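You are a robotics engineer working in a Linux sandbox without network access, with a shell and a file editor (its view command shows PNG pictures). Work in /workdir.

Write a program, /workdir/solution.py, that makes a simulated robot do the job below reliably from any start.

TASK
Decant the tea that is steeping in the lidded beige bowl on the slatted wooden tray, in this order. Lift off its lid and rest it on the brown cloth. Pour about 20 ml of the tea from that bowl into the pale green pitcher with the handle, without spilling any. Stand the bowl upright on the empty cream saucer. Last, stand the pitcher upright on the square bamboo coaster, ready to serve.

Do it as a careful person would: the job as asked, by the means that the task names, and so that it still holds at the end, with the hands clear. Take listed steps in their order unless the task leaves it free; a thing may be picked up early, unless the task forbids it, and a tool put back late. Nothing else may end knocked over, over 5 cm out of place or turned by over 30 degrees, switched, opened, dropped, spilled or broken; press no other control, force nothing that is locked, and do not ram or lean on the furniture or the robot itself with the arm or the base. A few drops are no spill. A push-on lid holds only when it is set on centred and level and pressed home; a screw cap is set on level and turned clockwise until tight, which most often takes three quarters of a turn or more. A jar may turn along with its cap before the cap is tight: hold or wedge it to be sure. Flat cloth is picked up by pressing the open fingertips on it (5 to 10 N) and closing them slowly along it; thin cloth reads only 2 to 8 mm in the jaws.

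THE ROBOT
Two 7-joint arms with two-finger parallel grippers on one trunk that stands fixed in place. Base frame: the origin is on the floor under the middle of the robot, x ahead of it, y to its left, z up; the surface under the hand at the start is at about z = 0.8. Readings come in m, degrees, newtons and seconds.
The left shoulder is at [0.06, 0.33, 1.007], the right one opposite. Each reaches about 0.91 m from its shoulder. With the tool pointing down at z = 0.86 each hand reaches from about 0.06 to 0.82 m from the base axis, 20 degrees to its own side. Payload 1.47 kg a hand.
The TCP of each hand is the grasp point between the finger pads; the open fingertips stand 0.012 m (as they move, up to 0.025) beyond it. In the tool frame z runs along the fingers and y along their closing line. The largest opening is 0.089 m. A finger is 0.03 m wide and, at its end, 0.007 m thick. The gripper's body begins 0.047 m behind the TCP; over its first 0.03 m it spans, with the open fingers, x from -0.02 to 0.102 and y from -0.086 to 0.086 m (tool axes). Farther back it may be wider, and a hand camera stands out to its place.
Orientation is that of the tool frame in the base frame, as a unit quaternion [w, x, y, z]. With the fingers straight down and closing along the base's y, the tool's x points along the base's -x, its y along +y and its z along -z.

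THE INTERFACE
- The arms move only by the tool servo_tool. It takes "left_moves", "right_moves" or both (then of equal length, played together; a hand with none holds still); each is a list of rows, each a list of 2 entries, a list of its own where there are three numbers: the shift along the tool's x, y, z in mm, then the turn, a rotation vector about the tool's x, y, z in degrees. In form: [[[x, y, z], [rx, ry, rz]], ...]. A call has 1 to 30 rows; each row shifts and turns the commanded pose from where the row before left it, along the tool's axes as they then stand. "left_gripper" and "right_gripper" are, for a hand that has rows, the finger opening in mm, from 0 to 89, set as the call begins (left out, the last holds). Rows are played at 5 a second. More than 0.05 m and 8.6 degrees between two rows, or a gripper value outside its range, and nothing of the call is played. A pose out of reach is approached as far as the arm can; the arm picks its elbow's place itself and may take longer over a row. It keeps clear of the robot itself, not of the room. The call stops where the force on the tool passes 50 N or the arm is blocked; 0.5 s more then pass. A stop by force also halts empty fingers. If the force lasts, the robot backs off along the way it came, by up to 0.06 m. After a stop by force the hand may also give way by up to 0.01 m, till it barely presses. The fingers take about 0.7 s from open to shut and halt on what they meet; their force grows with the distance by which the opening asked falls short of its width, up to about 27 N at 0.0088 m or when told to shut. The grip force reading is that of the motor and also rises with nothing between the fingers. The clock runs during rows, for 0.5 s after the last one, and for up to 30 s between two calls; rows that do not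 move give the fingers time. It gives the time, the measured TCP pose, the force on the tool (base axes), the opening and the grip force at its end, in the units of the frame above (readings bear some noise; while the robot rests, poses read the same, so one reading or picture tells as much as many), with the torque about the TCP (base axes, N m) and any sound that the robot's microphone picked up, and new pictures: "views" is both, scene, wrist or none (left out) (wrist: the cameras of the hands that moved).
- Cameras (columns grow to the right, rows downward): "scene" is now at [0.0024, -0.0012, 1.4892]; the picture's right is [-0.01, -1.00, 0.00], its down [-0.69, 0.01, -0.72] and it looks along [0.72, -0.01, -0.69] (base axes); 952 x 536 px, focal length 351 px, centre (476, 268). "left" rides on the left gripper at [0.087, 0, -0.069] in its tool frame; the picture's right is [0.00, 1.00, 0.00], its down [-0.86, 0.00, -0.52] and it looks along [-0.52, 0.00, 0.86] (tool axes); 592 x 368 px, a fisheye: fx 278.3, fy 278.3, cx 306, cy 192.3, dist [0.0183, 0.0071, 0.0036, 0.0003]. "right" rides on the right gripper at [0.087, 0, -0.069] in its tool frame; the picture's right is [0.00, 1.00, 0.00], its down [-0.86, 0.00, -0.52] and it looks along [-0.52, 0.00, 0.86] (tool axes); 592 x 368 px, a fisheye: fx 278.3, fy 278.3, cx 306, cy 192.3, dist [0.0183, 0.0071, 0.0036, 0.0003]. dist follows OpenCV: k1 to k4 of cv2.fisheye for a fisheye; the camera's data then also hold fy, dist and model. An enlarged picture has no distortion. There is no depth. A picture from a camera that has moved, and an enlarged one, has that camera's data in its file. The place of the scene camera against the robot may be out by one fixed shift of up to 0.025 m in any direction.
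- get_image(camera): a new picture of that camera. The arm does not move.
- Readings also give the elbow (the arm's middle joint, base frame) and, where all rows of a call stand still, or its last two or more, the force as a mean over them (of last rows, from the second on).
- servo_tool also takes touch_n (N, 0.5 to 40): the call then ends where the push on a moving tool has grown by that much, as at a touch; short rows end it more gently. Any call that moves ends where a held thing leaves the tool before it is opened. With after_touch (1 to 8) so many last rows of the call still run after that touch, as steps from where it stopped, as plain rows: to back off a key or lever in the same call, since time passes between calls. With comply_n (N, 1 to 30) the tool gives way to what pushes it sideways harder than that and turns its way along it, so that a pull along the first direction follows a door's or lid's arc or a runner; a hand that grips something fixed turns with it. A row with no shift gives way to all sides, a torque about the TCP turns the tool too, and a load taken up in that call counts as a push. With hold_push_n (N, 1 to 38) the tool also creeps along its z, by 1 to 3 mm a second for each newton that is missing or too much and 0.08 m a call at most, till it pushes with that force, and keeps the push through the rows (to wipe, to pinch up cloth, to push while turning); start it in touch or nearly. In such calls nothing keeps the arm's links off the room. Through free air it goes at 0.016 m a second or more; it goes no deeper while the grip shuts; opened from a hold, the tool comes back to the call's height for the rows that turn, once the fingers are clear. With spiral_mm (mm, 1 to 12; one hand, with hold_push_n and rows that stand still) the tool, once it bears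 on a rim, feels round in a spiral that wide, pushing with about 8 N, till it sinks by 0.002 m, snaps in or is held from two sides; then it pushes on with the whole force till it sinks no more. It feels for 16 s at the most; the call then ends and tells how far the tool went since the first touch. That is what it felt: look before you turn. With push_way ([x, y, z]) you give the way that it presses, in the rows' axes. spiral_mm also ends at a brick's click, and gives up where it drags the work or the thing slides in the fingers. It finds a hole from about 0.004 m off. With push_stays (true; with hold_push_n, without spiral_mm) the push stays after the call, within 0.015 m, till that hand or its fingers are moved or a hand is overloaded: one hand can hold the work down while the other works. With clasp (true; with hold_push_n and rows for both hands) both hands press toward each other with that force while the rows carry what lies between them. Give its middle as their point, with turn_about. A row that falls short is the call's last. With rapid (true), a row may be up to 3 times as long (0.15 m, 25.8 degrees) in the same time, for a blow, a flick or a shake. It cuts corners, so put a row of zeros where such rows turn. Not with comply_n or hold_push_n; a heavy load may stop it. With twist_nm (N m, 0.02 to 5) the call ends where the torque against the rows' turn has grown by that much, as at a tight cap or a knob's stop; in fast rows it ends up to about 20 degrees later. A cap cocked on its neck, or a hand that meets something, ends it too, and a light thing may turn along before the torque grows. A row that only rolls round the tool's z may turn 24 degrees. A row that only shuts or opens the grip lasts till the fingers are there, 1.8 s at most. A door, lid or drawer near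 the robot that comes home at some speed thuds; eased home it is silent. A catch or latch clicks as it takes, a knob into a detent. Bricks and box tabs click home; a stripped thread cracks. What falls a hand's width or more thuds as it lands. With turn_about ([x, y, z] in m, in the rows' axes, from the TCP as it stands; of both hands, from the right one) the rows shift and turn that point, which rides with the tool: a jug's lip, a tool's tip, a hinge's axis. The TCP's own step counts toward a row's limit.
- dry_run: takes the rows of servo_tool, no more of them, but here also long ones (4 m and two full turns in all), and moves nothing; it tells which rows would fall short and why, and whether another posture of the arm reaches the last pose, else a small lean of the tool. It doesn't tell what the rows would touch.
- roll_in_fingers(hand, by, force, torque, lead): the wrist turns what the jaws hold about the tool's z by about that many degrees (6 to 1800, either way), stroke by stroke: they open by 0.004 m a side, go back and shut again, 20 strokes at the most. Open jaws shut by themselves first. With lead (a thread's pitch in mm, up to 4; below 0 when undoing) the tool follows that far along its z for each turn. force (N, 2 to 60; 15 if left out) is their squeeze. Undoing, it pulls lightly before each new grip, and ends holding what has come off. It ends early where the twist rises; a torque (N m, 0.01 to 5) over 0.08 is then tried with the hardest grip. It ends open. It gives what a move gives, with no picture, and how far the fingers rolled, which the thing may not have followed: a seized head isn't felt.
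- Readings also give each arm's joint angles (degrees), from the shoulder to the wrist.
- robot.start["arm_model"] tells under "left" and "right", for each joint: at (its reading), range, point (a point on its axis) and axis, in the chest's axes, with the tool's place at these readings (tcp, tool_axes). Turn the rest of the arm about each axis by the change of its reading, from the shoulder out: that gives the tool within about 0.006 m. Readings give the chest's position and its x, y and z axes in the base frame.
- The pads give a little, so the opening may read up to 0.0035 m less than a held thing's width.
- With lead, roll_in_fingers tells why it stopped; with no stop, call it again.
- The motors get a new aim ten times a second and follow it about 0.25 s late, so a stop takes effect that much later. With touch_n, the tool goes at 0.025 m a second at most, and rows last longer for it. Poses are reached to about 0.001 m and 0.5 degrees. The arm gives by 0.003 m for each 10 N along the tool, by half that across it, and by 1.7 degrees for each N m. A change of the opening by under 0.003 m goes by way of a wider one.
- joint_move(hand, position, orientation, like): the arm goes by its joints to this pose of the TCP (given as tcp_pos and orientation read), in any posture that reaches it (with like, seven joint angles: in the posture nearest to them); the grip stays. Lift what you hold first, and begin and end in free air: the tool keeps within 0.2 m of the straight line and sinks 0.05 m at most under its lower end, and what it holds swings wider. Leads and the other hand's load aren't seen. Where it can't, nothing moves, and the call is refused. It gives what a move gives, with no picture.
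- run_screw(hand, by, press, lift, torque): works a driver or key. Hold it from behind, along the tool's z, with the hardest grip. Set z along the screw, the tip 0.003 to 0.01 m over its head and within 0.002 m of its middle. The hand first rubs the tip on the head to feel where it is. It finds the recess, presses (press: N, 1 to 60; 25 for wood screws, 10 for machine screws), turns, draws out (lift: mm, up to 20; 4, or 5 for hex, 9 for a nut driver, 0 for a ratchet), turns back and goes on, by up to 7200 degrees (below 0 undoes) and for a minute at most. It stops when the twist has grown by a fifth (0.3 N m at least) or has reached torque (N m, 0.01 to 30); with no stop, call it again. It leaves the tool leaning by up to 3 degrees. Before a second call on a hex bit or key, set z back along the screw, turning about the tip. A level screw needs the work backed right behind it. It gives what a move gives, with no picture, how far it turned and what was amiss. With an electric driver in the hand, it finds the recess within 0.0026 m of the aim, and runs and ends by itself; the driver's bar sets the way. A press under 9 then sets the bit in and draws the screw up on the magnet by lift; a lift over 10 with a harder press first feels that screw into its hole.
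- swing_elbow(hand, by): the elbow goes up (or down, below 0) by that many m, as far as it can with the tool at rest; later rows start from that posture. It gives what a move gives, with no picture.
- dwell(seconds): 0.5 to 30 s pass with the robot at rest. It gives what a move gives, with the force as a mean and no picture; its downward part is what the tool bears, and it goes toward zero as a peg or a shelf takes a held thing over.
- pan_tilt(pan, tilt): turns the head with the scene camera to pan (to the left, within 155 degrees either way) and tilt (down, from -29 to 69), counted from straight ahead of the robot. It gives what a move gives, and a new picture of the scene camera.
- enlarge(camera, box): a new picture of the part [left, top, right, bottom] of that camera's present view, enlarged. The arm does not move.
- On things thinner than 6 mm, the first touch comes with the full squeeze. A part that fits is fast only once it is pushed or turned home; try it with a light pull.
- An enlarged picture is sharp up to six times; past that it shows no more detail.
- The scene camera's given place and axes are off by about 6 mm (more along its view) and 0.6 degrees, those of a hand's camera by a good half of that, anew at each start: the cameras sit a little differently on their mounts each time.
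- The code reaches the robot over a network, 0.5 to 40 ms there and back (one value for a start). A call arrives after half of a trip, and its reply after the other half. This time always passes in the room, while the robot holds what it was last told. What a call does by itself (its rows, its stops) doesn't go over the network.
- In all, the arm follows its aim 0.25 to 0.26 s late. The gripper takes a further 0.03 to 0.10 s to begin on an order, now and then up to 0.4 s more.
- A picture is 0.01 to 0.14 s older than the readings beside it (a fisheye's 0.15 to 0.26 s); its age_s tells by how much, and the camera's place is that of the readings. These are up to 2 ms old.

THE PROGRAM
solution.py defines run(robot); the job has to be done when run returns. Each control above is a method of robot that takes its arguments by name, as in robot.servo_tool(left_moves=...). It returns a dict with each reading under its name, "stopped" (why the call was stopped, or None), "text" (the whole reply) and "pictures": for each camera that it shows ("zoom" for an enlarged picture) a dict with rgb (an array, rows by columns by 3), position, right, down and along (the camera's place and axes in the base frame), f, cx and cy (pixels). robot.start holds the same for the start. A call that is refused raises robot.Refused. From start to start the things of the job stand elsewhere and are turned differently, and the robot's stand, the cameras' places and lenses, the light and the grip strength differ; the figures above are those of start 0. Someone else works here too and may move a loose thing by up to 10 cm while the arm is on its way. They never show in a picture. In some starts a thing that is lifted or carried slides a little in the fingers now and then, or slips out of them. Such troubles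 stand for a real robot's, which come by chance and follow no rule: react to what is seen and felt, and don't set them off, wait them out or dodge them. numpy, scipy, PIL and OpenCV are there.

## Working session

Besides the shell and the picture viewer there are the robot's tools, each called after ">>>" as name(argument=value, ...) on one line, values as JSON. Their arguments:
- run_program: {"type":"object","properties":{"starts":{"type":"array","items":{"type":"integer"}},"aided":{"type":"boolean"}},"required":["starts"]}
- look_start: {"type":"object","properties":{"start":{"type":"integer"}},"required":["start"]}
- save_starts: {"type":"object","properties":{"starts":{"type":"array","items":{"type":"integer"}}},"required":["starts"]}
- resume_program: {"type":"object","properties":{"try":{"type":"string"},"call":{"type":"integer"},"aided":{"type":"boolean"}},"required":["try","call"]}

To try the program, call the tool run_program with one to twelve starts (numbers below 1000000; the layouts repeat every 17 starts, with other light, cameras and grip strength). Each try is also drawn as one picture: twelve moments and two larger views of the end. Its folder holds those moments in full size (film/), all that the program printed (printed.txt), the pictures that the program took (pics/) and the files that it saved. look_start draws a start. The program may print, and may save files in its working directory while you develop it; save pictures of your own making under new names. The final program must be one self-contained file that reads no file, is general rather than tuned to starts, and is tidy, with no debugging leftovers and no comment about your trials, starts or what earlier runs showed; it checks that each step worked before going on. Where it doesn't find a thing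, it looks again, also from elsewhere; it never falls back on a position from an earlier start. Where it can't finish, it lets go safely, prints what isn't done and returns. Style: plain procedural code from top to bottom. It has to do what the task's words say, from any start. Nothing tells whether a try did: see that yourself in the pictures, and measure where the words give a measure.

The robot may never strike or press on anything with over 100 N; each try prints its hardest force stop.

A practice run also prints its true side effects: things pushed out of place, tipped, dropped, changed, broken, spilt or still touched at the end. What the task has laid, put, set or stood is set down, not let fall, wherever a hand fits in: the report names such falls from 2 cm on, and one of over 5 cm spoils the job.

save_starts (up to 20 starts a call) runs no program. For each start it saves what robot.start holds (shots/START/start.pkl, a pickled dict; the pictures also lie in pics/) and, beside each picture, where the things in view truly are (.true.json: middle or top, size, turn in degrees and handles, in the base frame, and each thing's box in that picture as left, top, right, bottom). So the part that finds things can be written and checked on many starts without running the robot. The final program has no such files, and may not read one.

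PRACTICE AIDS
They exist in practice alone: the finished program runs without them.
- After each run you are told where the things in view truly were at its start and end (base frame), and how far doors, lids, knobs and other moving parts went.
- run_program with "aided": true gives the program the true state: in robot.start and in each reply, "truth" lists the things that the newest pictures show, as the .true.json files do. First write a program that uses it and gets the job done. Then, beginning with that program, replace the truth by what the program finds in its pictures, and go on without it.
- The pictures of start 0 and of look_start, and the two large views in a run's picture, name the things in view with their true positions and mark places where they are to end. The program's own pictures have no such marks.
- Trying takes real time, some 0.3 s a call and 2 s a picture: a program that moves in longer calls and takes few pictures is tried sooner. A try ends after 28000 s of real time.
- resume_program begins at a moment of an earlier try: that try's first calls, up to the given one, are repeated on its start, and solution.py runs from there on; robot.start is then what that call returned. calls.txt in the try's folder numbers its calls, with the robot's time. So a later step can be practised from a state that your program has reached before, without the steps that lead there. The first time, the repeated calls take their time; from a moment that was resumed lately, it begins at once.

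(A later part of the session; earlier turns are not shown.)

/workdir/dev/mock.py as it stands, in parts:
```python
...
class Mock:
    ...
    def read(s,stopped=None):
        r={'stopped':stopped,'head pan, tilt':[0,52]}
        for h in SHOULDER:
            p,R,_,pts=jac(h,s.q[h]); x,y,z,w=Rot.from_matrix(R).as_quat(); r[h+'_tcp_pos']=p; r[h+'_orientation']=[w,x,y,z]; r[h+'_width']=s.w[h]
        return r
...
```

```bash
cd /workdir; cat src/a_head.py src/b_geom.py src/c_pics.py
```

```text
"""Decant tea: lid onto the cloth, 20 ml into the pitcher, bowl onto the saucer, pitcher onto the coaster.

Lengths are in metres, angles in degrees, volumes in ml; places are in the base frame.
"""
import cv2
import numpy as np
from scipy.optimize import least_squares
from scipy.spatial.transform import Rotation

UP = np.array([0.0, 0.0, 1.0])
SHOULDER = {"left": np.array([0.06, 0.33]), "right": np.array([0.06, -0.33])}
INWARD = {"left": -1, "right": 1}  # sign of a turn toward the robot's middle
CAMERA_PLACE = np.array([0.087, 0.0, -0.069])  # hand camera, in the tool frame
CAMERA_VIEW = np.array([-0.52, 0.0, 0.854])
COUNTER, TRAY = 0.800, 0.850  # heights of the two work surfaces

# Ranges of hue, saturation and lightness, all taken against the grey of the counter.
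COLOURS = {
    "grey": ((-181, 181), (-1.0, 0.16), (-0.8, 0.7)),
    "beige": ((8, 30), (0.27, 1.0), (-1.0, 0.6)),
    "wall": ((0, 45), (0.27, 2.0), (-2.5, 0.6)),
    "cream": ((3, 32), (0.11, 0.42), (0.2, 1.3)),
    "brown": ((10, 36), (0.16, 0.30), (-0.5, 0.35)),
    "green": ((-60, -4), (0.10, 0.7), (-1.0, 1.1)),
    "bamboo": ((18, 42), (0.28, 1.2), (-0.7, 0.7)),
    "red": ((42, 80), (0.55, 3.0), (-2.0, 0.5)),
}
# Colour, kind of outline, its radius or half side, its height over what the thing stands on, least score.
THINGS = {
    "bowl": ("beige", "disc", 0.0460, 0.0555, 0.72),
    "saucer": ("cream", "disc", 0.0515, 0.0130, 0.45),
    "lid": ("beige", "disc", 0.0370, 0.0025, 0.40),
    "cup": ("green", "ring", 0.0360, 0.0320, 0.50),
    "pitcher": ("green", "ring", 0.0360, 0.0730, 0.50),
    "coaster": ("bamboo", "square", 0.0425, 0.0070, 0.56),
    "cloth": ("brown", "square", 0.0820, 0.0040, 0.56),
}
# The inside of the bowl: volume of tea, and the depth under the rim and radius of its surface.
TEA_ML = (6, 11, 17, 21, 35, 48, 61)
TEA_DEPTH = (0.0470, 0.0430, 0.0395, 0.0375, 0.0322, 0.0280, 0.0240)
TEA_RADIUS = (0.0180, 0.0220, 0.0243, 0.0257, 0.0297, 0.0320, 0.0340)
# Openings of the fingers in mm: on the way in, the steps of shutting, on letting go.
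GRIPS = {"lid": (42, (10,), 45), "bowl": (89, (71, 63), 85), "pitcher": (89, (62,), 89)}

WANTED_ML = 20.0
POUR_TILT, POUR_LEFT_ML, POUR_ML_PER_DEGREE = 53.3, 15.0, 1.3  # what stays in the tipped bowl
LIP = np.array([0.046, 0.0, 0.0555])  # pouring lip, from the bowl's foot
WELL = 0.004  # floor of the saucer and of the coaster, over what they stand on
CARRY = TRAY + 0.087  # height of a load's foot that clears the cups and the pitcher


# ---------------------------------------------------------------- geometry

def way(heading):
    return np.array([np.cos(np.radians(heading)), np.sin(np.radians(heading)), 0.0])


def tool_axes(heading, pitch):
    """Tool frame whose fingers point along heading, pitch below level, with the camera on top."""
    c, s = np.cos(np.radians(pitch)), np.sin(np.radians(pitch))
    x, z = s * way(heading) + c * UP, c * way(heading) - s * UP
    return np.column_stack([x, np.cross(z, x), z])


def thing_axes(heading, tilt=0.0):
    """Forward, left and up of a thing that faces heading and is tipped forward by tilt."""
    return Rotation.from_euler("ZY", [heading, tilt], degrees=True).as_matrix()


def view_pose(target, heading, pitch, distance):
    """Tool pose from which the hand's camera looks straight at target."""
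    axes = tool_axes(heading, pitch)
    return target - axes @ (CAMERA_PLACE + distance * CAMERA_VIEW), axes


def carrying(load, place, heading, tilt=0.0, point=(0, 0, 0)):
    """Tool pose that brings a point of the load (in its own axes, from its foot) to place."""
    frame = thing_axes(heading, tilt)
    axes = frame @ load["axes"].T
    return place - frame @ point - axes @ load["foot"], axes


def bearing(hand, place):
    dx, dy = place[:2] - SHOULDER[hand]
    return np.degrees(np.arctan2(dy, dx))


def apart(a, b):
    """Level distance between two places."""
    return np.linalg.norm(np.asarray(a)[:2] - np.asarray(b)[:2])


def at_height(place, z):
    return np.array([place[0], place[1], z])


def spokes(count, axis=UP):
    """Unit vectors all round an axis."""
    u = np.cross([0.0, 1.0, 0.0], axis)
    u /= np.linalg.norm(u)
    angles = np.linspace(0, 2 * np.pi, count, endpoint=False)[:, None]
    return np.cos(angles) * u + np.sin(angles) * np.cross(axis, u)


# ---------------------------------------------------------------- pictures

def prepare(raw, carrier):
    """A picture as the finders use it. carrier holds the axes of what the camera is mounted on."""
    tone = np.log(cv2.GaussianBlur(raw["rgb"].astype(np.float32), (0, 0), 0.8) + 4)
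    pic = {
        "tone": tone, "hidden": np.zeros(tone.shape[:2], np.uint8), "carrier": carrier,
        "position": np.array(raw["position"], float),
        "axes": np.column_stack([raw["right"], raw["down"], raw["along"]]),
        "focal": np.array([raw["f"], raw.get("fy", raw["f"])]),
        "middle": np.array([raw["cx"], raw["cy"]]) - 0.5,
        "dist": raw["dist"] if raw.get("model") == "fisheye" else None,
    }
    if pic["dist"] is not None:
        rows, columns = np.indices(tone.shape[:2])
        pic["hidden"][np.hypot(columns - raw["cx"], rows - raw["cy"]) > 1.05 * raw["f"]] = 1
    return pic


def remount(pic, error):
    """The picture with its camera shifted and turned by a mounting error, given in the carrier's axes."""
    return dict(pic, position=pic["position"] + pic["carrier"] @ error[:3],
                axes=Rotation.from_rotvec(pic["carrier"] @ error[3:]).as_matrix() @ pic["axes"])


def project(pic, points):
    d = (points - pic["position"]) @ pic["axes"]
    if pic["dist"] is None:
        scale = 1 / np.maximum(d[..., 2], 1e-3)
    else:
        off = np.hypot(d[..., 0], d[..., 1]) + 1e-9
        angle = np.arctan2(off, d[..., 2])
        scale = angle * np.polyval([*pic["dist"][::-1], 1], angle ** 2) / off
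    return pic["middle"] + pic["focal"] * d[..., :2] * scale[..., None]


def read_pixels(pic, pixels):
    """Log colours at a 2-D array of pixels, and which of them are in view."""
    pixels = np.clip(pixels, -9, 9999).astype(np.float32)
    tone = cv2.remap(pic["tone"], pixels, None, cv2.INTER_LINEAR, borderMode=cv2.BORDER_REPLICATE)
    hidden = cv2.remap(pic["hidden"], pixels, None, cv2.INTER_NEAREST, borderValue=1)
    return tone, hidden == 0


def hide(pic, points):
    """Mark what lies behind the hull of these points as not in view."""
    cv2.fillConvexPoly(pic["hidden"], cv2.convexHull(project(pic, points).astype(np.int32)), 1)


def plan_grid(middle, half, step):
    steps = np.arange(-round(half / step), round(half / step) + 1) * step
    x, y = np.meshgrid(steps, steps, indexing="ij")
    return middle + np.stack([x, y, 0 * x], -1)


def counter_grey(pic):
    """Log colour of the bare counter before the robot, the reference for all colours."""
    tone, seen = read_pixels(pic, project(pic, plan_grid(np.array([0.42, 0.0, COUNTER]), 0.2, 0.005)))
    red, green, blue = tone[seen].T
    return np.median(green) + np.array([np.median(red - green), 0, np.median(blue - green)], np.float32)


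def has_colour(tone, colour):
    red, blue = tone[..., 0] - tone[..., 1], tone[..., 2] - tone[..., 1]
    values = np.degrees(np.arctan2(red, -blue)), np.hypot(red, blue), tone[..., 1]
    return np.all([(low < v) & (v < high) for v, (low, high) in zip(values, COLOURS[colour])], axis=0)


# ---------------------------------------------------------------- finding things in a picture

def tray_outline(pic):
    """Corners of the largest red patch at the tray's height, or None."""
    grid = plan_grid(np.array([0.6, 0.0, TRAY]), 0.6, 0.005)
    tone, seen = read_pixels(pic, project(pic, grid))
    red = cv2.morphologyEx((has_colour(tone, "red") & seen).astype(np.uint8), cv2.MORPH_CLOSE, np.ones((5, 5)))
    count, labels, stats, _ = cv2.connectedComponentsWithStats(red)
    areas = stats[1:, cv2.CC_STAT_AREA] * 0.005 ** 2
    if count < 2 or areas.max() < 0.03:
        return None
    return cv2.convexHull(grid[labels == 1 + areas.argmax()][:, :2].astype(np.float32))[:, 0]


def within(outline, grid):
    step = grid[1, 0, 0] - grid[0, 0, 0]
    corners = np.round((outline - grid[0, 0, :2]) / step)[:, ::-1].astype(np.int32)
    return cv2.fillConvexPoly(np.zeros(grid.shape[:2], np.uint8), corners, 1) > 0


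def round_scores(pic, grid, name, least_seen):
    """For each grid point, how much of a circle about it looks like the thing's rim.

    A disc ends in an edge; a ring is paler than what lies on both sides of it.
    """
    colour, outline, radius = THINGS[name][:3]
    step = grid[1, 0, 0] - grid[0, 0, 0]
    tone, seen = read_pixels(pic, project(pic, grid))
    coloured, light = has_colour(tone, colour), tone[..., 0].copy()
    hits, views = np.zeros(seen.shape), np.zeros(seen.shape)
    for spoke in spokes(48):
        def at(image, beyond):
            return np.roll(image, np.round(-(radius + beyond) * spoke[:2] / step).astype(int), (0, 1))
        if outline == "ring":
            strength = np.minimum((at(light, 0) - at(light, 0.005)) / 0.2, (at(light, 0) - at(light, -0.006)) / 0.1)
        else:
            strength = np.abs(at(tone, -step) - at(tone, step)).sum(-1) / 0.5
        in_view = at(seen, 0.004) & at(seen, -0.008)
        hits += np.clip(strength, 0, 1) * (at(coloured, -0.008) & in_view)
        views += in_view
    return hits / np.maximum(views, 48 * least_seen)


def square_scores(pic, grid, name, least_seen):
    """For each grid point, how well a square about it has the thing's colour, with bare counter around it."""
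    colour, _, half = THINGS[name][:3]
    step = grid[1, 0, 0] - grid[0, 0, 0]
    tone, seen = read_pixels(pic, project(pic, grid))
    coloured, bare, seen = np.float32([has_colour(tone, colour) & seen, has_colour(tone, "grey") & seen, seen])
    offsets = plan_grid(np.zeros(3), 1.42 * (half + 0.015), step)

    def share(image, area):
        weights = area / area.sum()
        return cv2.filter2D(image, -1, weights) / np.maximum(cv2.filter2D(seen, -1, weights), least_seen)

    scores = []
    for turn in np.arange(0, 90, 7.5):
        extent = np.maximum(abs(offsets @ way(turn)), abs(offsets @ way(turn + 90)))
        scores.append(share(coloured, extent < half) * share(bare, (extent >= half) & (extent < half + 0.015)))
    return np.max(scores, axis=0)


def rim_marks(pic, name, middle, axis, window):
    """Where each spoke crosses the thing's rim, within window of the given circle: (offsets, pixels, normals)."""
    colour, outline, radius = THINGS[name][:3]
    offsets = radius * spokes(96, axis)
    pixels = project(pic, middle + offsets)
    along = np.roll(pixels, -1, 0) - np.roll(pixels, 1, 0)
    normals = along[:, ::-1] * [-1, 1] / np.linalg.norm(along, axis=1, keepdims=True)
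    scale = pic["focal"][0] / np.linalg.norm(middle - pic["position"])
    lines = pixels[:, None] + np.arange(-window * scale - 1, window * scale + 1, 0.25)[:, None] * normals[:, None]
    tone, seen = read_pixels(pic, lines)
    if outline == "ring":
        strength = tone[:, 2:-2, 0]
    else:
        inward = read_pixels(pic, lines[:, 2:-2] - 0.003 * scale * normals[:, None])[0]
        strength = np.linalg.norm(np.exp(tone[:, 4:] / 2) - np.exp(tone[:, :-4] / 2), axis=-1)
        strength *= 0.2 + has_colour(inward, colour)
    best = np.where(seen[:, 4:] & seen[:, :-4], strength, -np.inf).argmax(1) + 2
    keep = read_pixels(pic, pixels[:, None] + np.array([[-2], [2]]) * normals[:, None])[1].all(1)
    return offsets[keep], lines[np.arange(len(lines)), best][keep], normals[keep]


def misfit(pic, marks, middle, turn=(0, 0, 0)):
    """Pixels by which a circle, turned about its middle, misses its marks."""
    offsets, pixels, normals = marks
    return ((project(pic, middle + offsets @ Rotation.from_rotvec(turn).as_matrix().T) - pixels) * normals).sum(1)


def solve(residuals, start):
    return least_squares(residuals, start, loss="cauchy", f_scale=0.6, x_scale=0.001)


def fit_level_rim(pic, name, middle):
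    """Middle of a level rim of known height, from a near guess."""
    for window in (0.006, 0.003, 0.0015):
        marks = rim_marks(pic, name, middle, UP, window)
        if len(marks[0]) >= 12:
            middle = middle + [*solve(lambda xy: misfit(pic, marks, middle + [*xy, 0]), np.zeros(2)).x, 0]
    return middle


def fit_free_rim(pic, name, middle, axis):
    """Middle and axis of a rim in any pose, from a near guess, and the share of its marks that fit."""
    for window in (0.016, 0.010, 0.006, 0.003, 0.0015):
        marks = rim_marks(pic, name, middle, axis, window)
        if len(marks[0]) < 30:
            return middle, axis, 0.0
        across = 20 * spokes(4, axis)[:2]
        fit = solve(lambda x: misfit(pic, marks, middle + x[:3], x[3:] @ across), np.zeros(5))
        middle, axis = middle + fit.x[:3], Rotation.from_rotvec(fit.x[3:] @ across).apply(axis)
    return middle, axis, np.mean(abs(fit.fun) < 0.003 * pic["focal"][0])


def find(pic, name, near, reach, tray, shun=()):
    """Middle of the thing's outline, at near's height and within reach of near, or None."""
    _, outline, size, height, least_score = THINGS[name]
    wide = reach > 0.2
    grid = plan_grid(near, reach + 1.5 * size, 0.004 if wide else 0.002)
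    scores = (square_scores if outline == "square" else round_scores)(pic, grid, name, 0.9 if wide else 0.33)
    scores *= np.linalg.norm(grid - near, axis=-1) <= reach
    scores *= within(tray, grid) == (near[2] - height > (COUNTER + TRAY) / 2)
    for place in shun:
        scores *= np.linalg.norm((grid - place)[..., :2], axis=-1) > size
    best = grid[np.unravel_index(scores.argmax(), scores.shape)]
    if scores.max() < least_score:
        return None
    return best if outline == "square" else fit_level_rim(pic, name, best)


def handle_heading(pic, rim):
    """Direction in which the pitcher's handle stands out, seen from straight above, or None."""
    headings = np.arange(0, 360, 2.0)
    points = rim - 0.015 * UP + np.array([[r * way(h) for r in np.arange(0.050, 0.066, 0.001)] for h in headings])
    tone, seen = read_pixels(pic, project(pic, points))
    green = (has_colour(tone, "green") & seen).mean(1)
    green = np.mean([np.roll(green, k) for k in range(-3, 4)], axis=0)
    return headings[green.argmax()] if green.max() > 0.15 else None


def tea_volume(pic, rim, axis):
    """Tea in the level bowl: the volume whose surface ends where the wall turns dark, or None."""
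    volumes = np.arange(TEA_ML[0], TEA_ML[-1], 0.25)
    middles = rim - np.interp(volumes, TEA_ML, TEA_DEPTH)[:, None, None] * axis
    radii = np.interp(volumes, TEA_ML, TEA_RADIUS)[:, None, None]
    contrast = np.zeros(len(volumes))
    for shift in plan_grid(np.zeros(3), 0.0015, 0.0005).reshape(-1, 3):
        inside, outside = (read_pixels(pic, project(pic, middles + shift + (radii + side) * spokes(60)))[0]
                           for side in (-0.0003, 0.0003))
        step = np.clip(outside[..., 1] - inside[..., 1], 0, 0.2) * has_colour(outside, "wall")
        contrast = np.maximum(contrast, step.mean(1))
    return volumes[contrast.argmax()] if contrast.max() > 0.05 else None
```

```bash
cd /workdir; cat src/d_arm.py src/e_steps.py; cat dev/wrap.py dev/build.sh
```

```text
# ---------------------------------------------------------------- moving

def pose(job, hand):
    w, x, y, z = job["now"][hand + "_orientation"]
    return np.array(job["now"][hand + "_tcp_pos"]), Rotation.from_quat([x, y, z, w]).as_matrix()


def turn_between(axes, other):
    return Rotation.from_matrix(axes.T @ other).as_rotvec(degrees=True)


def play(job, hand, poses, **options):
    """Lead the hand through these poses. True if the touch asked for ended the way."""
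    rows, (place, axes) = [], pose(job, hand)
    for next_place, next_axes in poses:
        rows.append([(axes.T @ (next_place - place) * 1000).tolist(), turn_between(axes, next_axes).tolist()])
        place, axes = next_place, next_axes
    for first in range(0, len(rows), 30):
        job["now"] = job["robot"].servo_tool(**{hand + "_moves": rows[first:first + 30]}, **options)
        check_load(job, hand)
        if job["now"]["stopped"] and "touch_n" in options:
            return True
        if job["now"]["stopped"]:
            raise RuntimeError(job["now"]["stopped"])
    reached, reached_axes = pose(job, hand)
    if np.linalg.norm(reached - place) > 0.006 or np.linalg.norm(turn_between(reached_axes, axes)) > 2.5:
        raise RuntimeError(f"the {hand} hand fell short of its aim")
    return False


def move(job, hand, place, axes, speed=0.13, spin=30, **options):
    """Straight, eased move that ends at rest."""
    start, start_axes = pose(job, hand)
    turn = turn_between(start_axes, axes)
    count = int(np.ceil(5 * max(np.linalg.norm(place - start) / speed, np.linalg.norm(turn) / spin, 0.2)))
    shares = np.cumsum([1 / 3, 2 / 3] + [1] * (count - 1) + [2 / 3, 1 / 3, 0]) / (count + 1)
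    return play(job, hand, [(start + k * (place - start),
                             start_axes @ Rotation.from_rotvec(k * turn, degrees=True).as_matrix())
                            for k in shares], **options)


def shift(job, hand, by, **options):
    place, axes = pose(job, hand)
    return move(job, hand, place + by, axes, **options)


def travel(job, hand, place, axes):
    """Take the empty hand by its joints to a pose in free air, with the elbow up."""
    x, y, z, w = Rotation.from_matrix(axes).as_quat().tolist()
    job["now"] = job["robot"].joint_move(hand=hand, position=place.tolist(), orientation=[w, x, y, z],
                                         like=[INWARD[hand] * float(bearing(hand, place)), 0, 0, 110, 0, 40, 0])
    if job["now"]["stopped"]:
        raise RuntimeError(job["now"]["stopped"])


def rise(job, hand):
    """Lift the empty hand clear of everything on the counter."""
    short = 1.03 - pose(job, hand)[0][2]
    if short > 0.01:
        shift(job, hand, short * UP)


def park(job, hand):
    rise(job, hand)
    travel(job, hand, np.array([0.47, 1.15 * SHOULDER[hand][1], 1.22]), tool_axes(0, 45))


def handier(left_place, right_reach, right_place, left_reach):
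    """The right hand, unless the left place is beyond it and the right place is within the left's reach."""
    beyond = apart(left_place, SHOULDER["right"]) > right_reach
    return "left" if beyond and apart(right_place, SHOULDER["left"]) < left_reach else "right"


# ---------------------------------------------------------------- holding

def set_fingers(job, hand, opening):
    play(job, hand, [pose(job, hand)] * 3, **{hand + "_gripper": opening})


def check_load(job, hand):
    """Notice when the fingers have shut because their load is gone."""
    load = job["load"][hand]
    if load and job["now"][hand + "_width"] * 1000 < GRIPS[load["name"]][1][-1] + 2:
        job["load"][hand] = None
        place, axes = pose(job, hand)
        foot = place + axes @ load["foot"]
        on_tray = cv2.pointPolygonTest(job["tray"], foot[:2].tolist(), False) > 0
        job["place"][load["name"]] = at_height(foot, (TRAY if on_tray else COUNTER) + THINGS[load["name"]][3])
        raise RuntimeError(f"the {load['name']} is not in the fingers")


def take(job, hand, name, foot, heading, place, axes):
    """Feel the way in to the given tool pose and shut the fingers on the thing that stands at foot."""
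    opening, shutting, _ = GRIPS[name]
    if move(job, hand, place, axes, speed=0.02, touch_n=3, **{hand + "_gripper": opening}):
        raise RuntimeError(f"the fingers met something on their way to the {name}")
    for opening in shutting:
        set_fingers(job, hand, opening)
    place, axes = pose(job, hand)
    job["load"][hand] = {"name": name, "foot": axes.T @ (foot - place), "axes": axes.T @ thing_axes(heading),
                         "home": (foot, heading)}
    check_load(job, hand)


def set_down(job, hand, foot, heading):
    """Lower the load till it stands at foot, let go and draw the fingers back."""
    load = job["load"][hand]
    move(job, hand, *carrying(load, foot + 0.025 * UP, heading), speed=0.06)
    if load["name"] == "bowl":
        picture(job, hand)
    above = 0.008 if load["name"] == "bowl" else 0.020
    move(job, hand, *carrying(load, foot + above * UP, heading), speed=0.03)
    touched = move(job, hand, *carrying(load, foot - 0.008 * UP, heading), speed=0.006, touch_n=1.5)
    if not touched:
        raise RuntimeError(f"the {load['name']} found nothing to stand on")
    job["load"][hand] = None
    job["place"][load["name"]] = foot + THINGS[load["name"]][3] * UP
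    draw_back(job, hand, GRIPS[load["name"]][2])


def draw_back(job, hand, opening):
    set_fingers(job, hand, opening)
    shift(job, hand, -0.07 * pose(job, hand)[1][:, 2], speed=0.05)


def let_go(job):
    """Stand what is held back where it was taken from, and take both hands out of the way."""
    for hand, load in job["load"].items():
        place, axes = pose(job, hand)
        if load:
            forward = axes @ load["axes"][:, 0]
            foot, heading = load["home"]
            move(job, hand, *carrying(load, at_height(place + axes @ load["foot"], CARRY),
                                      np.degrees(np.arctan2(forward[1], forward[0]))), speed=0.05)
            move(job, hand, *carrying(load, at_height(foot, CARRY), heading))
            set_down(job, hand, foot, heading)
        elif place[2] < 1.0:
            draw_back(job, hand, 89)
        park(job, hand)


# ---------------------------------------------------------------- looking

def picture(job, camera, box=None):
    """A new picture, with the camera's mounting error taken out and the hand and its load masked."""
    if box:
        raw = job["robot"].enlarge(camera=camera, box=box)["pictures"]["zoom"]
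    else:
        raw = job["robot"].get_image(camera=camera)["pictures"][camera]
    place, axes = (None, np.eye(3)) if camera == "scene" else pose(job, camera)
    pic = remount(prepare(raw, axes), job["mount"][camera])
    if camera not in job["grey"]:
        job["grey"][camera] = counter_grey(pic)
    pic["tone"] -= job["grey"][camera]
    if camera == "scene":
        return pic
    load = job["load"][camera]
    if load:
        radius, height = THINGS[load["name"]][2:4]
        if load["name"] == "bowl":
            pic["bowl in view"] = follow_bowl(pic, load, place, axes)
        foot, up = place + axes @ load["foot"], axes @ load["axes"][:, 2]
        hide(pic, np.vstack([foot + k * height * up + (radius + 0.005) * spokes(24, up) for k in (0.3, 1)]))
    half = job["now"][camera + "_width"] / 2
    finger = np.array([[x, half + y, z] for x in (-0.017, 0.017)
                       for y, z in ((0, 0.022), (0.012, 0.022), (0, -0.047), (0.04, -0.047))])
    for side in (-1, 1):
        hide(pic, place + finger * [1, side, 1] @ axes.T)
    return pic


def follow_bowl(pic, load, place, axes):
    """Update how the bowl sits in the fingers from its rim; False if the rim can't be made out."""
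    up = axes @ load["axes"][:, 2]
    rim = place + axes @ load["foot"] + LIP[2] * up
    for guess in (0, 0, 0), (0.008, 0, 0), (0, 0, 0.008), (-0.008, 0, 0), (0, 0, -0.008):
        middle, axis, share = fit_free_rim(pic, "bowl", rim + axes @ guess, up)
        if share > 0.6:
            up = axes.T @ axis
            forward = np.cross(up, [0, 1, 0]) / np.hypot(up[0], up[2])
            load["axes"] = np.column_stack([forward, np.cross(up, forward), up])
            load["foot"] = axes.T @ (middle - place) - LIP[2] * up
            return True
    return False


def search(job, names):
    """Find things with the head's camera, turning it this way and that until all are seen."""
    missing = list(names)
    for pan, tilt in (0, 52), (-25, 50), (25, 50), (0, 38):
        if not np.allclose(job["now"]["head pan, tilt"], (pan, tilt), atol=1):
            job["now"] = job["robot"].pan_tilt(pan=pan, tilt=tilt)
        pic = picture(job, "scene")
        if job["tray"] is None:
            job["tray"] = tray_outline(pic)
        for name in missing.copy() if job["tray"] is not None else ():
            first_height = (TRAY if name in ("bowl", "saucer") else COUNTER) + THINGS[name][3]
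            height = job["place"][name][2] if name in job["place"] else first_height
            found = find(pic, name, np.array([0.5, 0.0, height]), 0.7, job["tray"])
            if found is not None:
                job["place"][name] = found
                missing.remove(name)
        if not missing:
            return
    raise RuntimeError("can't see the " + " or the ".join(missing))


def sight(job, hand, name, view, tolerance=0.015):
    """Take up the pose view(place of the thing) and look, until it is seen where it was expected."""
    for _ in range(6):
        expected = job["place"][name]
        move(job, hand, *view(expected))
        pic = picture(job, hand)
        found = find(pic, name, expected, 0.13, job["tray"])
        if found is None:
            search(job, [name])
            continue
        job["place"][name] = found
        if apart(found, expected) < tolerance:
            return pic
    raise RuntimeError(f"can't get a steady view of the {name}")


def go_over(job, hand, name):
    """Bring the empty hand over a thing and look straight down on it."""
    def view(place):
        return view_pose(place, bearing(hand, place), 58, 0.25)
    rise(job, hand)
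    travel(job, hand, *view(job["place"][name]))
    return sight(job, hand, name, view)


def calibrate(job, hand):
    """Work out how the hand's camera sits on its mount from three views of the bowl's rim."""
    go_over(job, hand, "bowl")
    views = []
    for turn, pitch in (50, 30), (10, 65), (-35, 45):
        pic = sight(job, hand, "bowl",
                    lambda rim: view_pose(rim, bearing(hand, rim) + INWARD[hand] * turn, pitch, 0.21))
        views.append((pic, rim_marks(pic, "bowl", job["place"]["bowl"], UP, 0.002)))
    rim = job["place"]["bowl"]

    def residuals(x):
        misses = [misfit(remount(pic, x[:6]), marks, rim + [*x[6:], 0]) for pic, marks in views]
        return np.concatenate(misses + [x[:3] / 0.008, x[3:6] / 0.015])

    fit = solve(residuals, least_squares(residuals, np.zeros(8), loss="soft_l1", x_scale=0.001).x)
    if np.median(abs(fit.fun)) > 0.8 or np.linalg.norm(fit.x[:3]) > 0.012:
        raise RuntimeError("the views of the bowl disagree")
    job["mount"][hand], job["place"]["bowl"] = fit.x[:6], rim + [*fit.x[6:], 0]


# ---------------------------------------------------------------- the steps

def look_round(job):
    """Find everything, and bring the head's camera into line with the right hand's."""
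    for hand in SHOULDER:
        park(job, hand)
        picture(job, hand)
    search(job, ["bowl", "saucer", "cloth", "pitcher", "coaster"])
    seen_by_head = job["place"]["bowl"]
    calibrate(job, "right")
    error = job["place"]["bowl"] - seen_by_head
    if np.linalg.norm(error) < 0.06:
        job["mount"]["scene"][:3] += error
        job["tray"] += error[:2].astype(np.float32)
        for name in "saucer", "cloth", "pitcher", "coaster":
            job["place"][name] = job["place"][name] + error


def rest_lid(job):
    hand = handier(job["place"]["cloth"], 0.81, job["place"]["bowl"], 0.80)
    if hand == "left":
        park(job, "right")
    if not job["mount"][hand].any():
        calibrate(job, hand)
    if pose(job, hand)[0][2] > 1.15:
        go_over(job, hand, "bowl")
    sight(job, hand, "bowl", lambda rim: (rim + 0.09 * UP, tool_axes(bearing(hand, rim), 50)))
    foot = job["place"]["bowl"] - 0.0075 * UP
    heading = bearing(hand, foot)
    take(job, hand, "lid", foot, heading, foot + 0.0435 * UP, tool_axes(heading, 50))
    shift(job, hand, (CARRY - foot[2]) * UP, speed=0.05)

    def facing(cloth):
        """A near cloth is met from the side, so that the wrist never stands straight."""
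        return bearing(hand, cloth) + INWARD[hand] * np.interp(apart(cloth, SHOULDER[hand]), (0.6, 0.72), (35, 0))

    sight(job, hand, "cloth", lambda cloth: carrying(
        job["load"][hand], at_height(cloth - 0.09 * way(facing(cloth)), CARRY), facing(cloth)), 0.03)
    cloth = job["place"]["cloth"]
    heading = facing(cloth)
    spot = cloth - np.clip(apart(cloth, SHOULDER[hand]) - 0.82, 0, 0.04) * way(heading)
    set_down(job, hand, spot, heading)

    sight(job, hand, "lid", lambda lid: view_pose(lid, heading, 50, 0.24))
    if apart(job["place"]["lid"], cloth) > 0.05:
        raise RuntimeError("the lid is not on the cloth")
    if hand == "left":
        park(job, hand)


def bowl_grip(foot, heading):
    """Tool pose that cradles the bowl low on its flaring wall."""
    return foot + 0.029 * UP - 0.013 * way(heading), tool_axes(heading, 24)


def free_heading(job, pic):
    """Heading from which the open fingers best clear the cups and the saucer beside the bowl."""
    foot = job["place"]["bowl"] - LIP[2] * UP
    neighbours = []
    for name in "cup", "cup", "saucer":
        found = find(pic, name, at_height(foot, TRAY + THINGS[name][3]), 0.16, job["tray"],
                     [place for place, _ in neighbours])
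        if found is not None:
            neighbours.append((found, THINGS[name][2] + 0.001))
            job["place"][name] = found
    fingers = np.array([[x, y, z] for x in (-0.015, 0, 0.015) for y in (-0.0515, 0.0515)
                        for z in np.linspace(-0.045, 0.012, 20)])
    easiest = bearing("right", foot) + 55

    def merit(heading):
        place, axes = bowl_grip(foot, heading)
        points = place + fingers @ axes.T
        gaps = [np.hypot(np.maximum(np.linalg.norm((points - rim)[:, :2], axis=1) - radius, 0),
                         np.maximum(points[:, 2] - rim[2], 0)).min() for rim, radius in neighbours]
        return min(gaps + [0.008]) - 0.00005 * abs(heading - easiest)
    return max(easiest + np.arange(-90, 32, 2), key=merit)


def lift_bowl(job):
    heading = free_heading(job, go_over(job, "right", "bowl"))

    def before(rim, up=0.0):
        place, axes = bowl_grip(rim - LIP[2] * UP, heading)
        return place - 0.075 * axes[:, 2] + up * UP, axes
    rim = job["place"]["bowl"]
    move(job, "right", *before(rim, 0.06))
    sight(job, "right", "bowl", before)
    if apart(job["place"]["bowl"], rim) > 0.008:
        raise RuntimeError("the bowl has been moved")
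    foot = job["place"]["bowl"] - LIP[2] * UP
    take(job, "right", "bowl", foot, heading, *bowl_grip(foot, heading))
    shift(job, "right", (CARRY - foot[2]) * UP, speed=0.05)
    picture(job, "right")


def measure_tea(job):
    load = job["load"]["right"]
    for _ in range(2):
        pic = picture(job, "right", [166, 100, 446, 368])
        place, axes = pose(job, "right")
        up = axes @ load["axes"][:, 2]
        volume = tea_volume(pic, place + axes @ load["foot"] + LIP[2] * up, up) if pic["bowl in view"] else None
        if volume is not None:
            return volume
        shift(job, "right", 0.02 * UP)
    raise RuntimeError("can't make out the level of the tea")


def pouring_pose(job, rim, tilt, short=0.008, above=None):
    """Tool pose with the bowl tipped and its lip short of the pitcher's middle, above its rim."""
    heading = bearing("right", rim) + np.interp(apart(rim, SHOULDER["right"]), (0.25, 0.45, 0.7), (95, 62, 40))
    above = above or np.interp(tilt, (32, 45, 53), (0.045, 0.028, 0.022))
    return carrying(job["load"]["right"], rim - short * way(heading) + above * UP, heading, tilt, LIP)


def tip_bowl(job, steepest):
    """Tip the bowl over the pitcher in stages, watching how it sits; returns the tilt that it reached."""
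    rim, tilt = job["place"]["pitcher"], 32.0
    for stage, rests in (steepest - 9, 0), (steepest - 3, 0), (steepest, 12):
        tilts = [*np.linspace(tilt, stage, int(abs(stage - tilt)) + 2)[1:]] + [stage] * (rests + 1)
        play(job, "right", [pouring_pose(job, rim, t) for t in tilts])
        picture(job, "right")
        tilt = np.degrees(np.arccos(pose(job, "right")[1][2] @ job["load"]["right"]["axes"][:, 2]))
    play(job, "right", [pouring_pose(job, rim, t) for t in [*np.linspace(tilt, 32, 9)[1:], 32, 32, 32]])
    return tilt


def pour_tea(job):
    def level_beside():
        move(job, "right", *pouring_pose(job, job["place"]["pitcher"], 0, 0.085, 0.12), spin=20)
        play(job, "right", [pose(job, "right")] * 4)
        return measure_tea(job)

    lift_bowl(job)
    left = level_beside()
    keep = job.setdefault("tea at first", left) - WANTED_ML
    tilt = POUR_TILT - (keep - POUR_LEFT_ML) / POUR_ML_PER_DEGREE
    for _ in range(4):
        if left < keep + 1.75:
            break
        sight(job, "right", "pitcher", lambda rim: pouring_pose(job, rim, 26, 0.085, 0.075))
        sight(job, "right", "pitcher", lambda rim: pouring_pose(job, rim, 32), 0.005)
        reached = tip_bowl(job, tilt)
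        left = level_beside()
        tilt = reached + min((left - keep) / POUR_ML_PER_DEGREE, 8)
    print(f"Poured {job['tea at first'] - left:.0f} ml.")
    if abs(left - keep) > 5:
        raise RuntimeError(f"that is not about {WANTED_ML:.0f} ml")


def stand_bowl(job):
    if not job["load"]["right"]:
        lift_bowl(job)

    def over(saucer, short=0.0, tilt=0.0):
        heading = bearing("right", saucer) + 50
        return carrying(job["load"]["right"], at_height(saucer - short * way(heading), CARRY), heading, tilt)
    move(job, "right", *over(job["place"]["saucer"], 0.14))
    sight(job, "right", "saucer", lambda saucer: over(saucer, 0.14, 30))
    saucer = job["place"]["saucer"]
    heading = bearing("right", saucer) + 50
    move(job, "right", *over(saucer), speed=0.1)
    set_down(job, "right", at_height(saucer, TRAY + WELL), heading)

    shift(job, "right", 0.07 * UP)
    pic = sight(job, "right", "bowl", lambda rim: view_pose(rim, heading - 15, 45, 0.22))
    upright = fit_free_rim(pic, "bowl", job["place"]["bowl"], UP)[1][2] > np.cos(np.radians(8))
    if apart(job["place"]["bowl"], saucer) > 0.008 or not upright:
        raise RuntimeError("the bowl does not sit in the saucer")


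def stand_pitcher(job):
    hand = handier(job["place"]["pitcher"], 0.65, job["place"]["coaster"], 0.70)
    if hand == "left":
        park(job, "right")
    handle = handle_heading(go_over(job, hand, "pitcher"), job["place"]["pitcher"])
    if handle is None:
        raise RuntimeError("can't see the pitcher's handle")
    rim = job["place"]["pitcher"]
    offset = np.clip((handle - bearing(hand, rim) + 90) % 180 - 90, -65, 65)
    heading = bearing(hand, rim) + offset
    axes = tool_axes(heading, 90)
    move(job, hand, rim + 0.08 * UP, axes, **{hand + "_gripper": 89})
    sight(job, hand, "pitcher", lambda seen: (seen + 0.04 * UP, axes))
    if apart(job["place"]["pitcher"], rim) > 0.012:
        raise RuntimeError("the pitcher has been moved")
    rim = job["place"]["pitcher"]
    take(job, hand, "pitcher", rim - THINGS["pitcher"][3] * UP, heading, rim - 0.013 * UP, axes)
    shift(job, hand, 0.035 * UP, speed=0.05)

    def facing(coaster):
        """Sideways where the reach allows: the arm folds less and the handle points past the tray."""
        aside = np.interp(apart(coaster, SHOULDER[hand]), (0.55, 0.68), (85, 0))
        return bearing(hand, coaster) + np.copysign(aside, offset)

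    sight(job, hand, "coaster", lambda coaster: carrying(job["load"][hand], coaster + 0.045 * UP, facing(coaster)), 0.01)
    coaster = job["place"]["coaster"]
    set_down(job, hand, at_height(coaster, COUNTER + WELL), facing(coaster))

    axes = pose(job, hand)[1]
    sight(job, hand, "pitcher", lambda seen: (seen + 0.09 * UP, axes))
    if apart(job["place"]["pitcher"], coaster) > 0.012:
        raise RuntimeError("the pitcher is not in the middle of the coaster")
    park(job, hand)


def attempt(job, action):
    """Carry out an action; False, with the reason printed, if it failed."""
    try:
        action(job)
        return True
    except (RuntimeError, job["robot"].Refused) as trouble:
        print(f"{action.__name__}: {trouble}")
        return False


def run(robot):
    job = {"robot": robot, "now": robot.start, "place": {}, "tray": None, "grey": {},
           "mount": {camera: np.zeros(6) for camera in ("scene", "left", "right")},
           "load": {"right": None, "left": None}}
    steps = [(look_round, "finding the things"), (rest_lid, "lid on the cloth"),
             (pour_tea, "tea in the pitcher"), (stand_bowl, "bowl on the saucer"),
             (stand_pitcher, "pitcher on the coaster")]
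    for index, (step, _) in enumerate(steps):
        for _ in range(4):
            if attempt(job, step):
                break
            attempt(job, let_go) or attempt(job, let_go)
        else:
            print("Not done: " + ", ".join(what for _, what in steps[index:]) + ".")
            return
    print("The tea is decanted and ready to serve.")


# ======== development wrapper (logging only)
import pickle, builtins, traceback, time
_D = {"T": {}, "n": 0, "clock": 0, "q": None, "job": None, "pic": None}
_TN = {'bowl':'gaiwan bowl','saucer':'gaiwan saucer','pitcher':'tea pitcher','coaster':'bamboo coaster','cloth':'tea cloth','lid':'gaiwan lid'}
def _log(*a, show=False):
    with open('log.txt', 'a') as f: builtins.print('%.1f' % _D["clock"], *a, file=f)
    if show: builtins.print('%.0f' % _D["clock"], *a)
def print(*a): _log(*a, show=True)
def _r(x, k=1000, d=1): return (np.round(np.asarray(x, float) * k, d) + 0).tolist()
def _true(n):
    t = _D["T"].get(_TN.get(n))
    if t is None: return None
    c = np.array(t['centre'])
    return c - 0.0135 * way(t['yaw']) if n == 'pitcher' else c
class _Proxy:
    def __init__(s, robot): s.r = robot; s.start = robot.start; s.Refused = robot.Refused; s.note(robot.start)
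    def note(s, r):
        job = _D["job"]; held = {l["name"]: h for h, l in job["load"].items() if l} if job else {}
        for t in r.get('truth', []):
            n = {v: k for k, v in _TN.items()}.get(t['name'])
            if not n: continue
            o = _D["T"].get(t['name']); _D["T"][t['name']] = t
            if n in held:
                p, R = pose(job, held[n]); q = R.T @ (t['centre'] - p)
                _log('     held', n, _r(q, d=0), t['tilt'], t['yaw'])
                if _D["q"] and _D["q"][0] == n and np.linalg.norm(q - _D["q"][1]) > 0.0027: _log('SLID', n, _r(_D["q"][1], d=0), _r(q, d=0), t['tilt'], show=True)
                _D["q"] = (n, q); _D["held " + n] = True
            elif _D.pop("held " + n, None): _D["q"] = None; _log('     now at', n, t['centre'], t['tilt'])
            elif o and np.linalg.norm(np.subtract(o['centre'], t['centre'])) > 0.0035: _log('MOVED', n, o['centre'], t['centre'], t.get('tilt'), show=True)
    def __getattr__(s, name):
        def call(**k):
            r = getattr(s.r, name)(**k); _D["clock"] = r.get('clock', _D["clock"])
            where = '/'.join(f.name for f in traceback.extract_stack()[:-1] if f.name in globals() and f.name not in ('run', '_run', 'attempt', 'play', 'move'))
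            h = k.get('hand') or ('left' if 'left_moves' in k else 'right')
            if name in ('servo_tool', 'joint_move'):
                _log(where, h[0], _r(r[h + '_tcp_pos']), _r(r[h + '_joint angles'], 1, 0), r[h + '_force'], r[h + '_width'], r[h + '_gripper_force'], [r[x] for x in r if 'sound' in x or 'hear' in x] or '', (r['stopped'] or '')[:150])
                if r['stopped'] and 'as was asked' not in r['stopped']: _log('STOP', where, r['stopped'][:200], show=True)
            s.note(r)
            if name in ('get_image', 'enlarge'):
                _D["n"] += 1; z = dict(r['pictures']['zoom' if name == 'enlarge' else k['camera']]); job = _D["job"]
                z.update(cam=k['camera'], read={a: b for a, b in job["now"].items() if a not in ('pictures', 'text', 'truth')}, truth=dict(_D["T"]), job=pickle.loads(pickle.dumps({a: b for a, b in job.items() if a not in ('robot', 'now')})))
                z['rgb'] = cv2.imencode('.png', z['rgb'])[1]
                pickle.dump(z, open('%02d_%s.pkl' % (_D["n"], where.split('/')[0]), 'wb')); _log('   picture', _D["n"], where, k['camera'])
            return r
        return call
_attempt, _find, _follow, _tea, _handle, _run, _calibrate = attempt, find, follow_bowl, tea_volume, handle_heading, run, calibrate
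def attempt(job, action): _D["job"] = job; _log('=====', action.__name__); return _attempt(job, action)
def find(pic, name, *a):
    p = _find(pic, name, *a); t = _true(name)
    _log('   find', name, None if p is None else _r(p), 'score %.2f' % _D.get('score', 0), 'err', None if p is None or t is None else _r((p - t)[:2])); return p
def follow_bowl(pic, load, place, axes):
    ok = _follow(pic, load, place, axes); up = axes @ load["axes"][:, 2]; t = _true('bowl')
    _log('   follow', ok, _r(load["foot"]), 'tilt %.1f side %.1f' % (np.degrees(np.arccos(min(1, up[2]))), np.degrees(load["axes"][1, 2])), 'err', None if t is None else _r(place + axes @ load["foot"] + 0.028 * up - t)); return ok
def tea_volume(*a): v = _tea(*a); _log('   tea', v); return v
def handle_heading(*a): v = _handle(*a); _log('   handle', v, _D["T"].get('tea pitcher', {}).get('yaw')); return v
def calibrate(job, hand):
    _calibrate(job, hand); t = _true('bowl'); _log('   mount', _r(job["mount"][hand][:3]), _r(job["mount"][hand][3:], 57.3, 2), 'err', None if t is None else _r((job["place"]["bowl"] - t)[:2]))
def run(robot): _run(_Proxy(robot))
#!/bin/bash
cd /workdir; cat src/a_head.py src/b_geom.py src/c_pics.py src/d_arm.py src/e_steps.py > dev/prog.py
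if [ "$1" = log ]; then sed 's/^    if scores.max() < least_score:/    _D["score"] = scores.max()\n&/' dev/prog.py | cat - dev/wrap.py > solution.py; elif [ "$1" = final ]; then cp dev/prog.py solution.py; fi
```

```bash
cd /workdir; dev/build.sh log; python3 -c "import ast;ast.parse(open('solution.py').read())"; ls runs | tail -5
```

```text
011_start0
012_start0
013_start0
014_start0
015_start0
```

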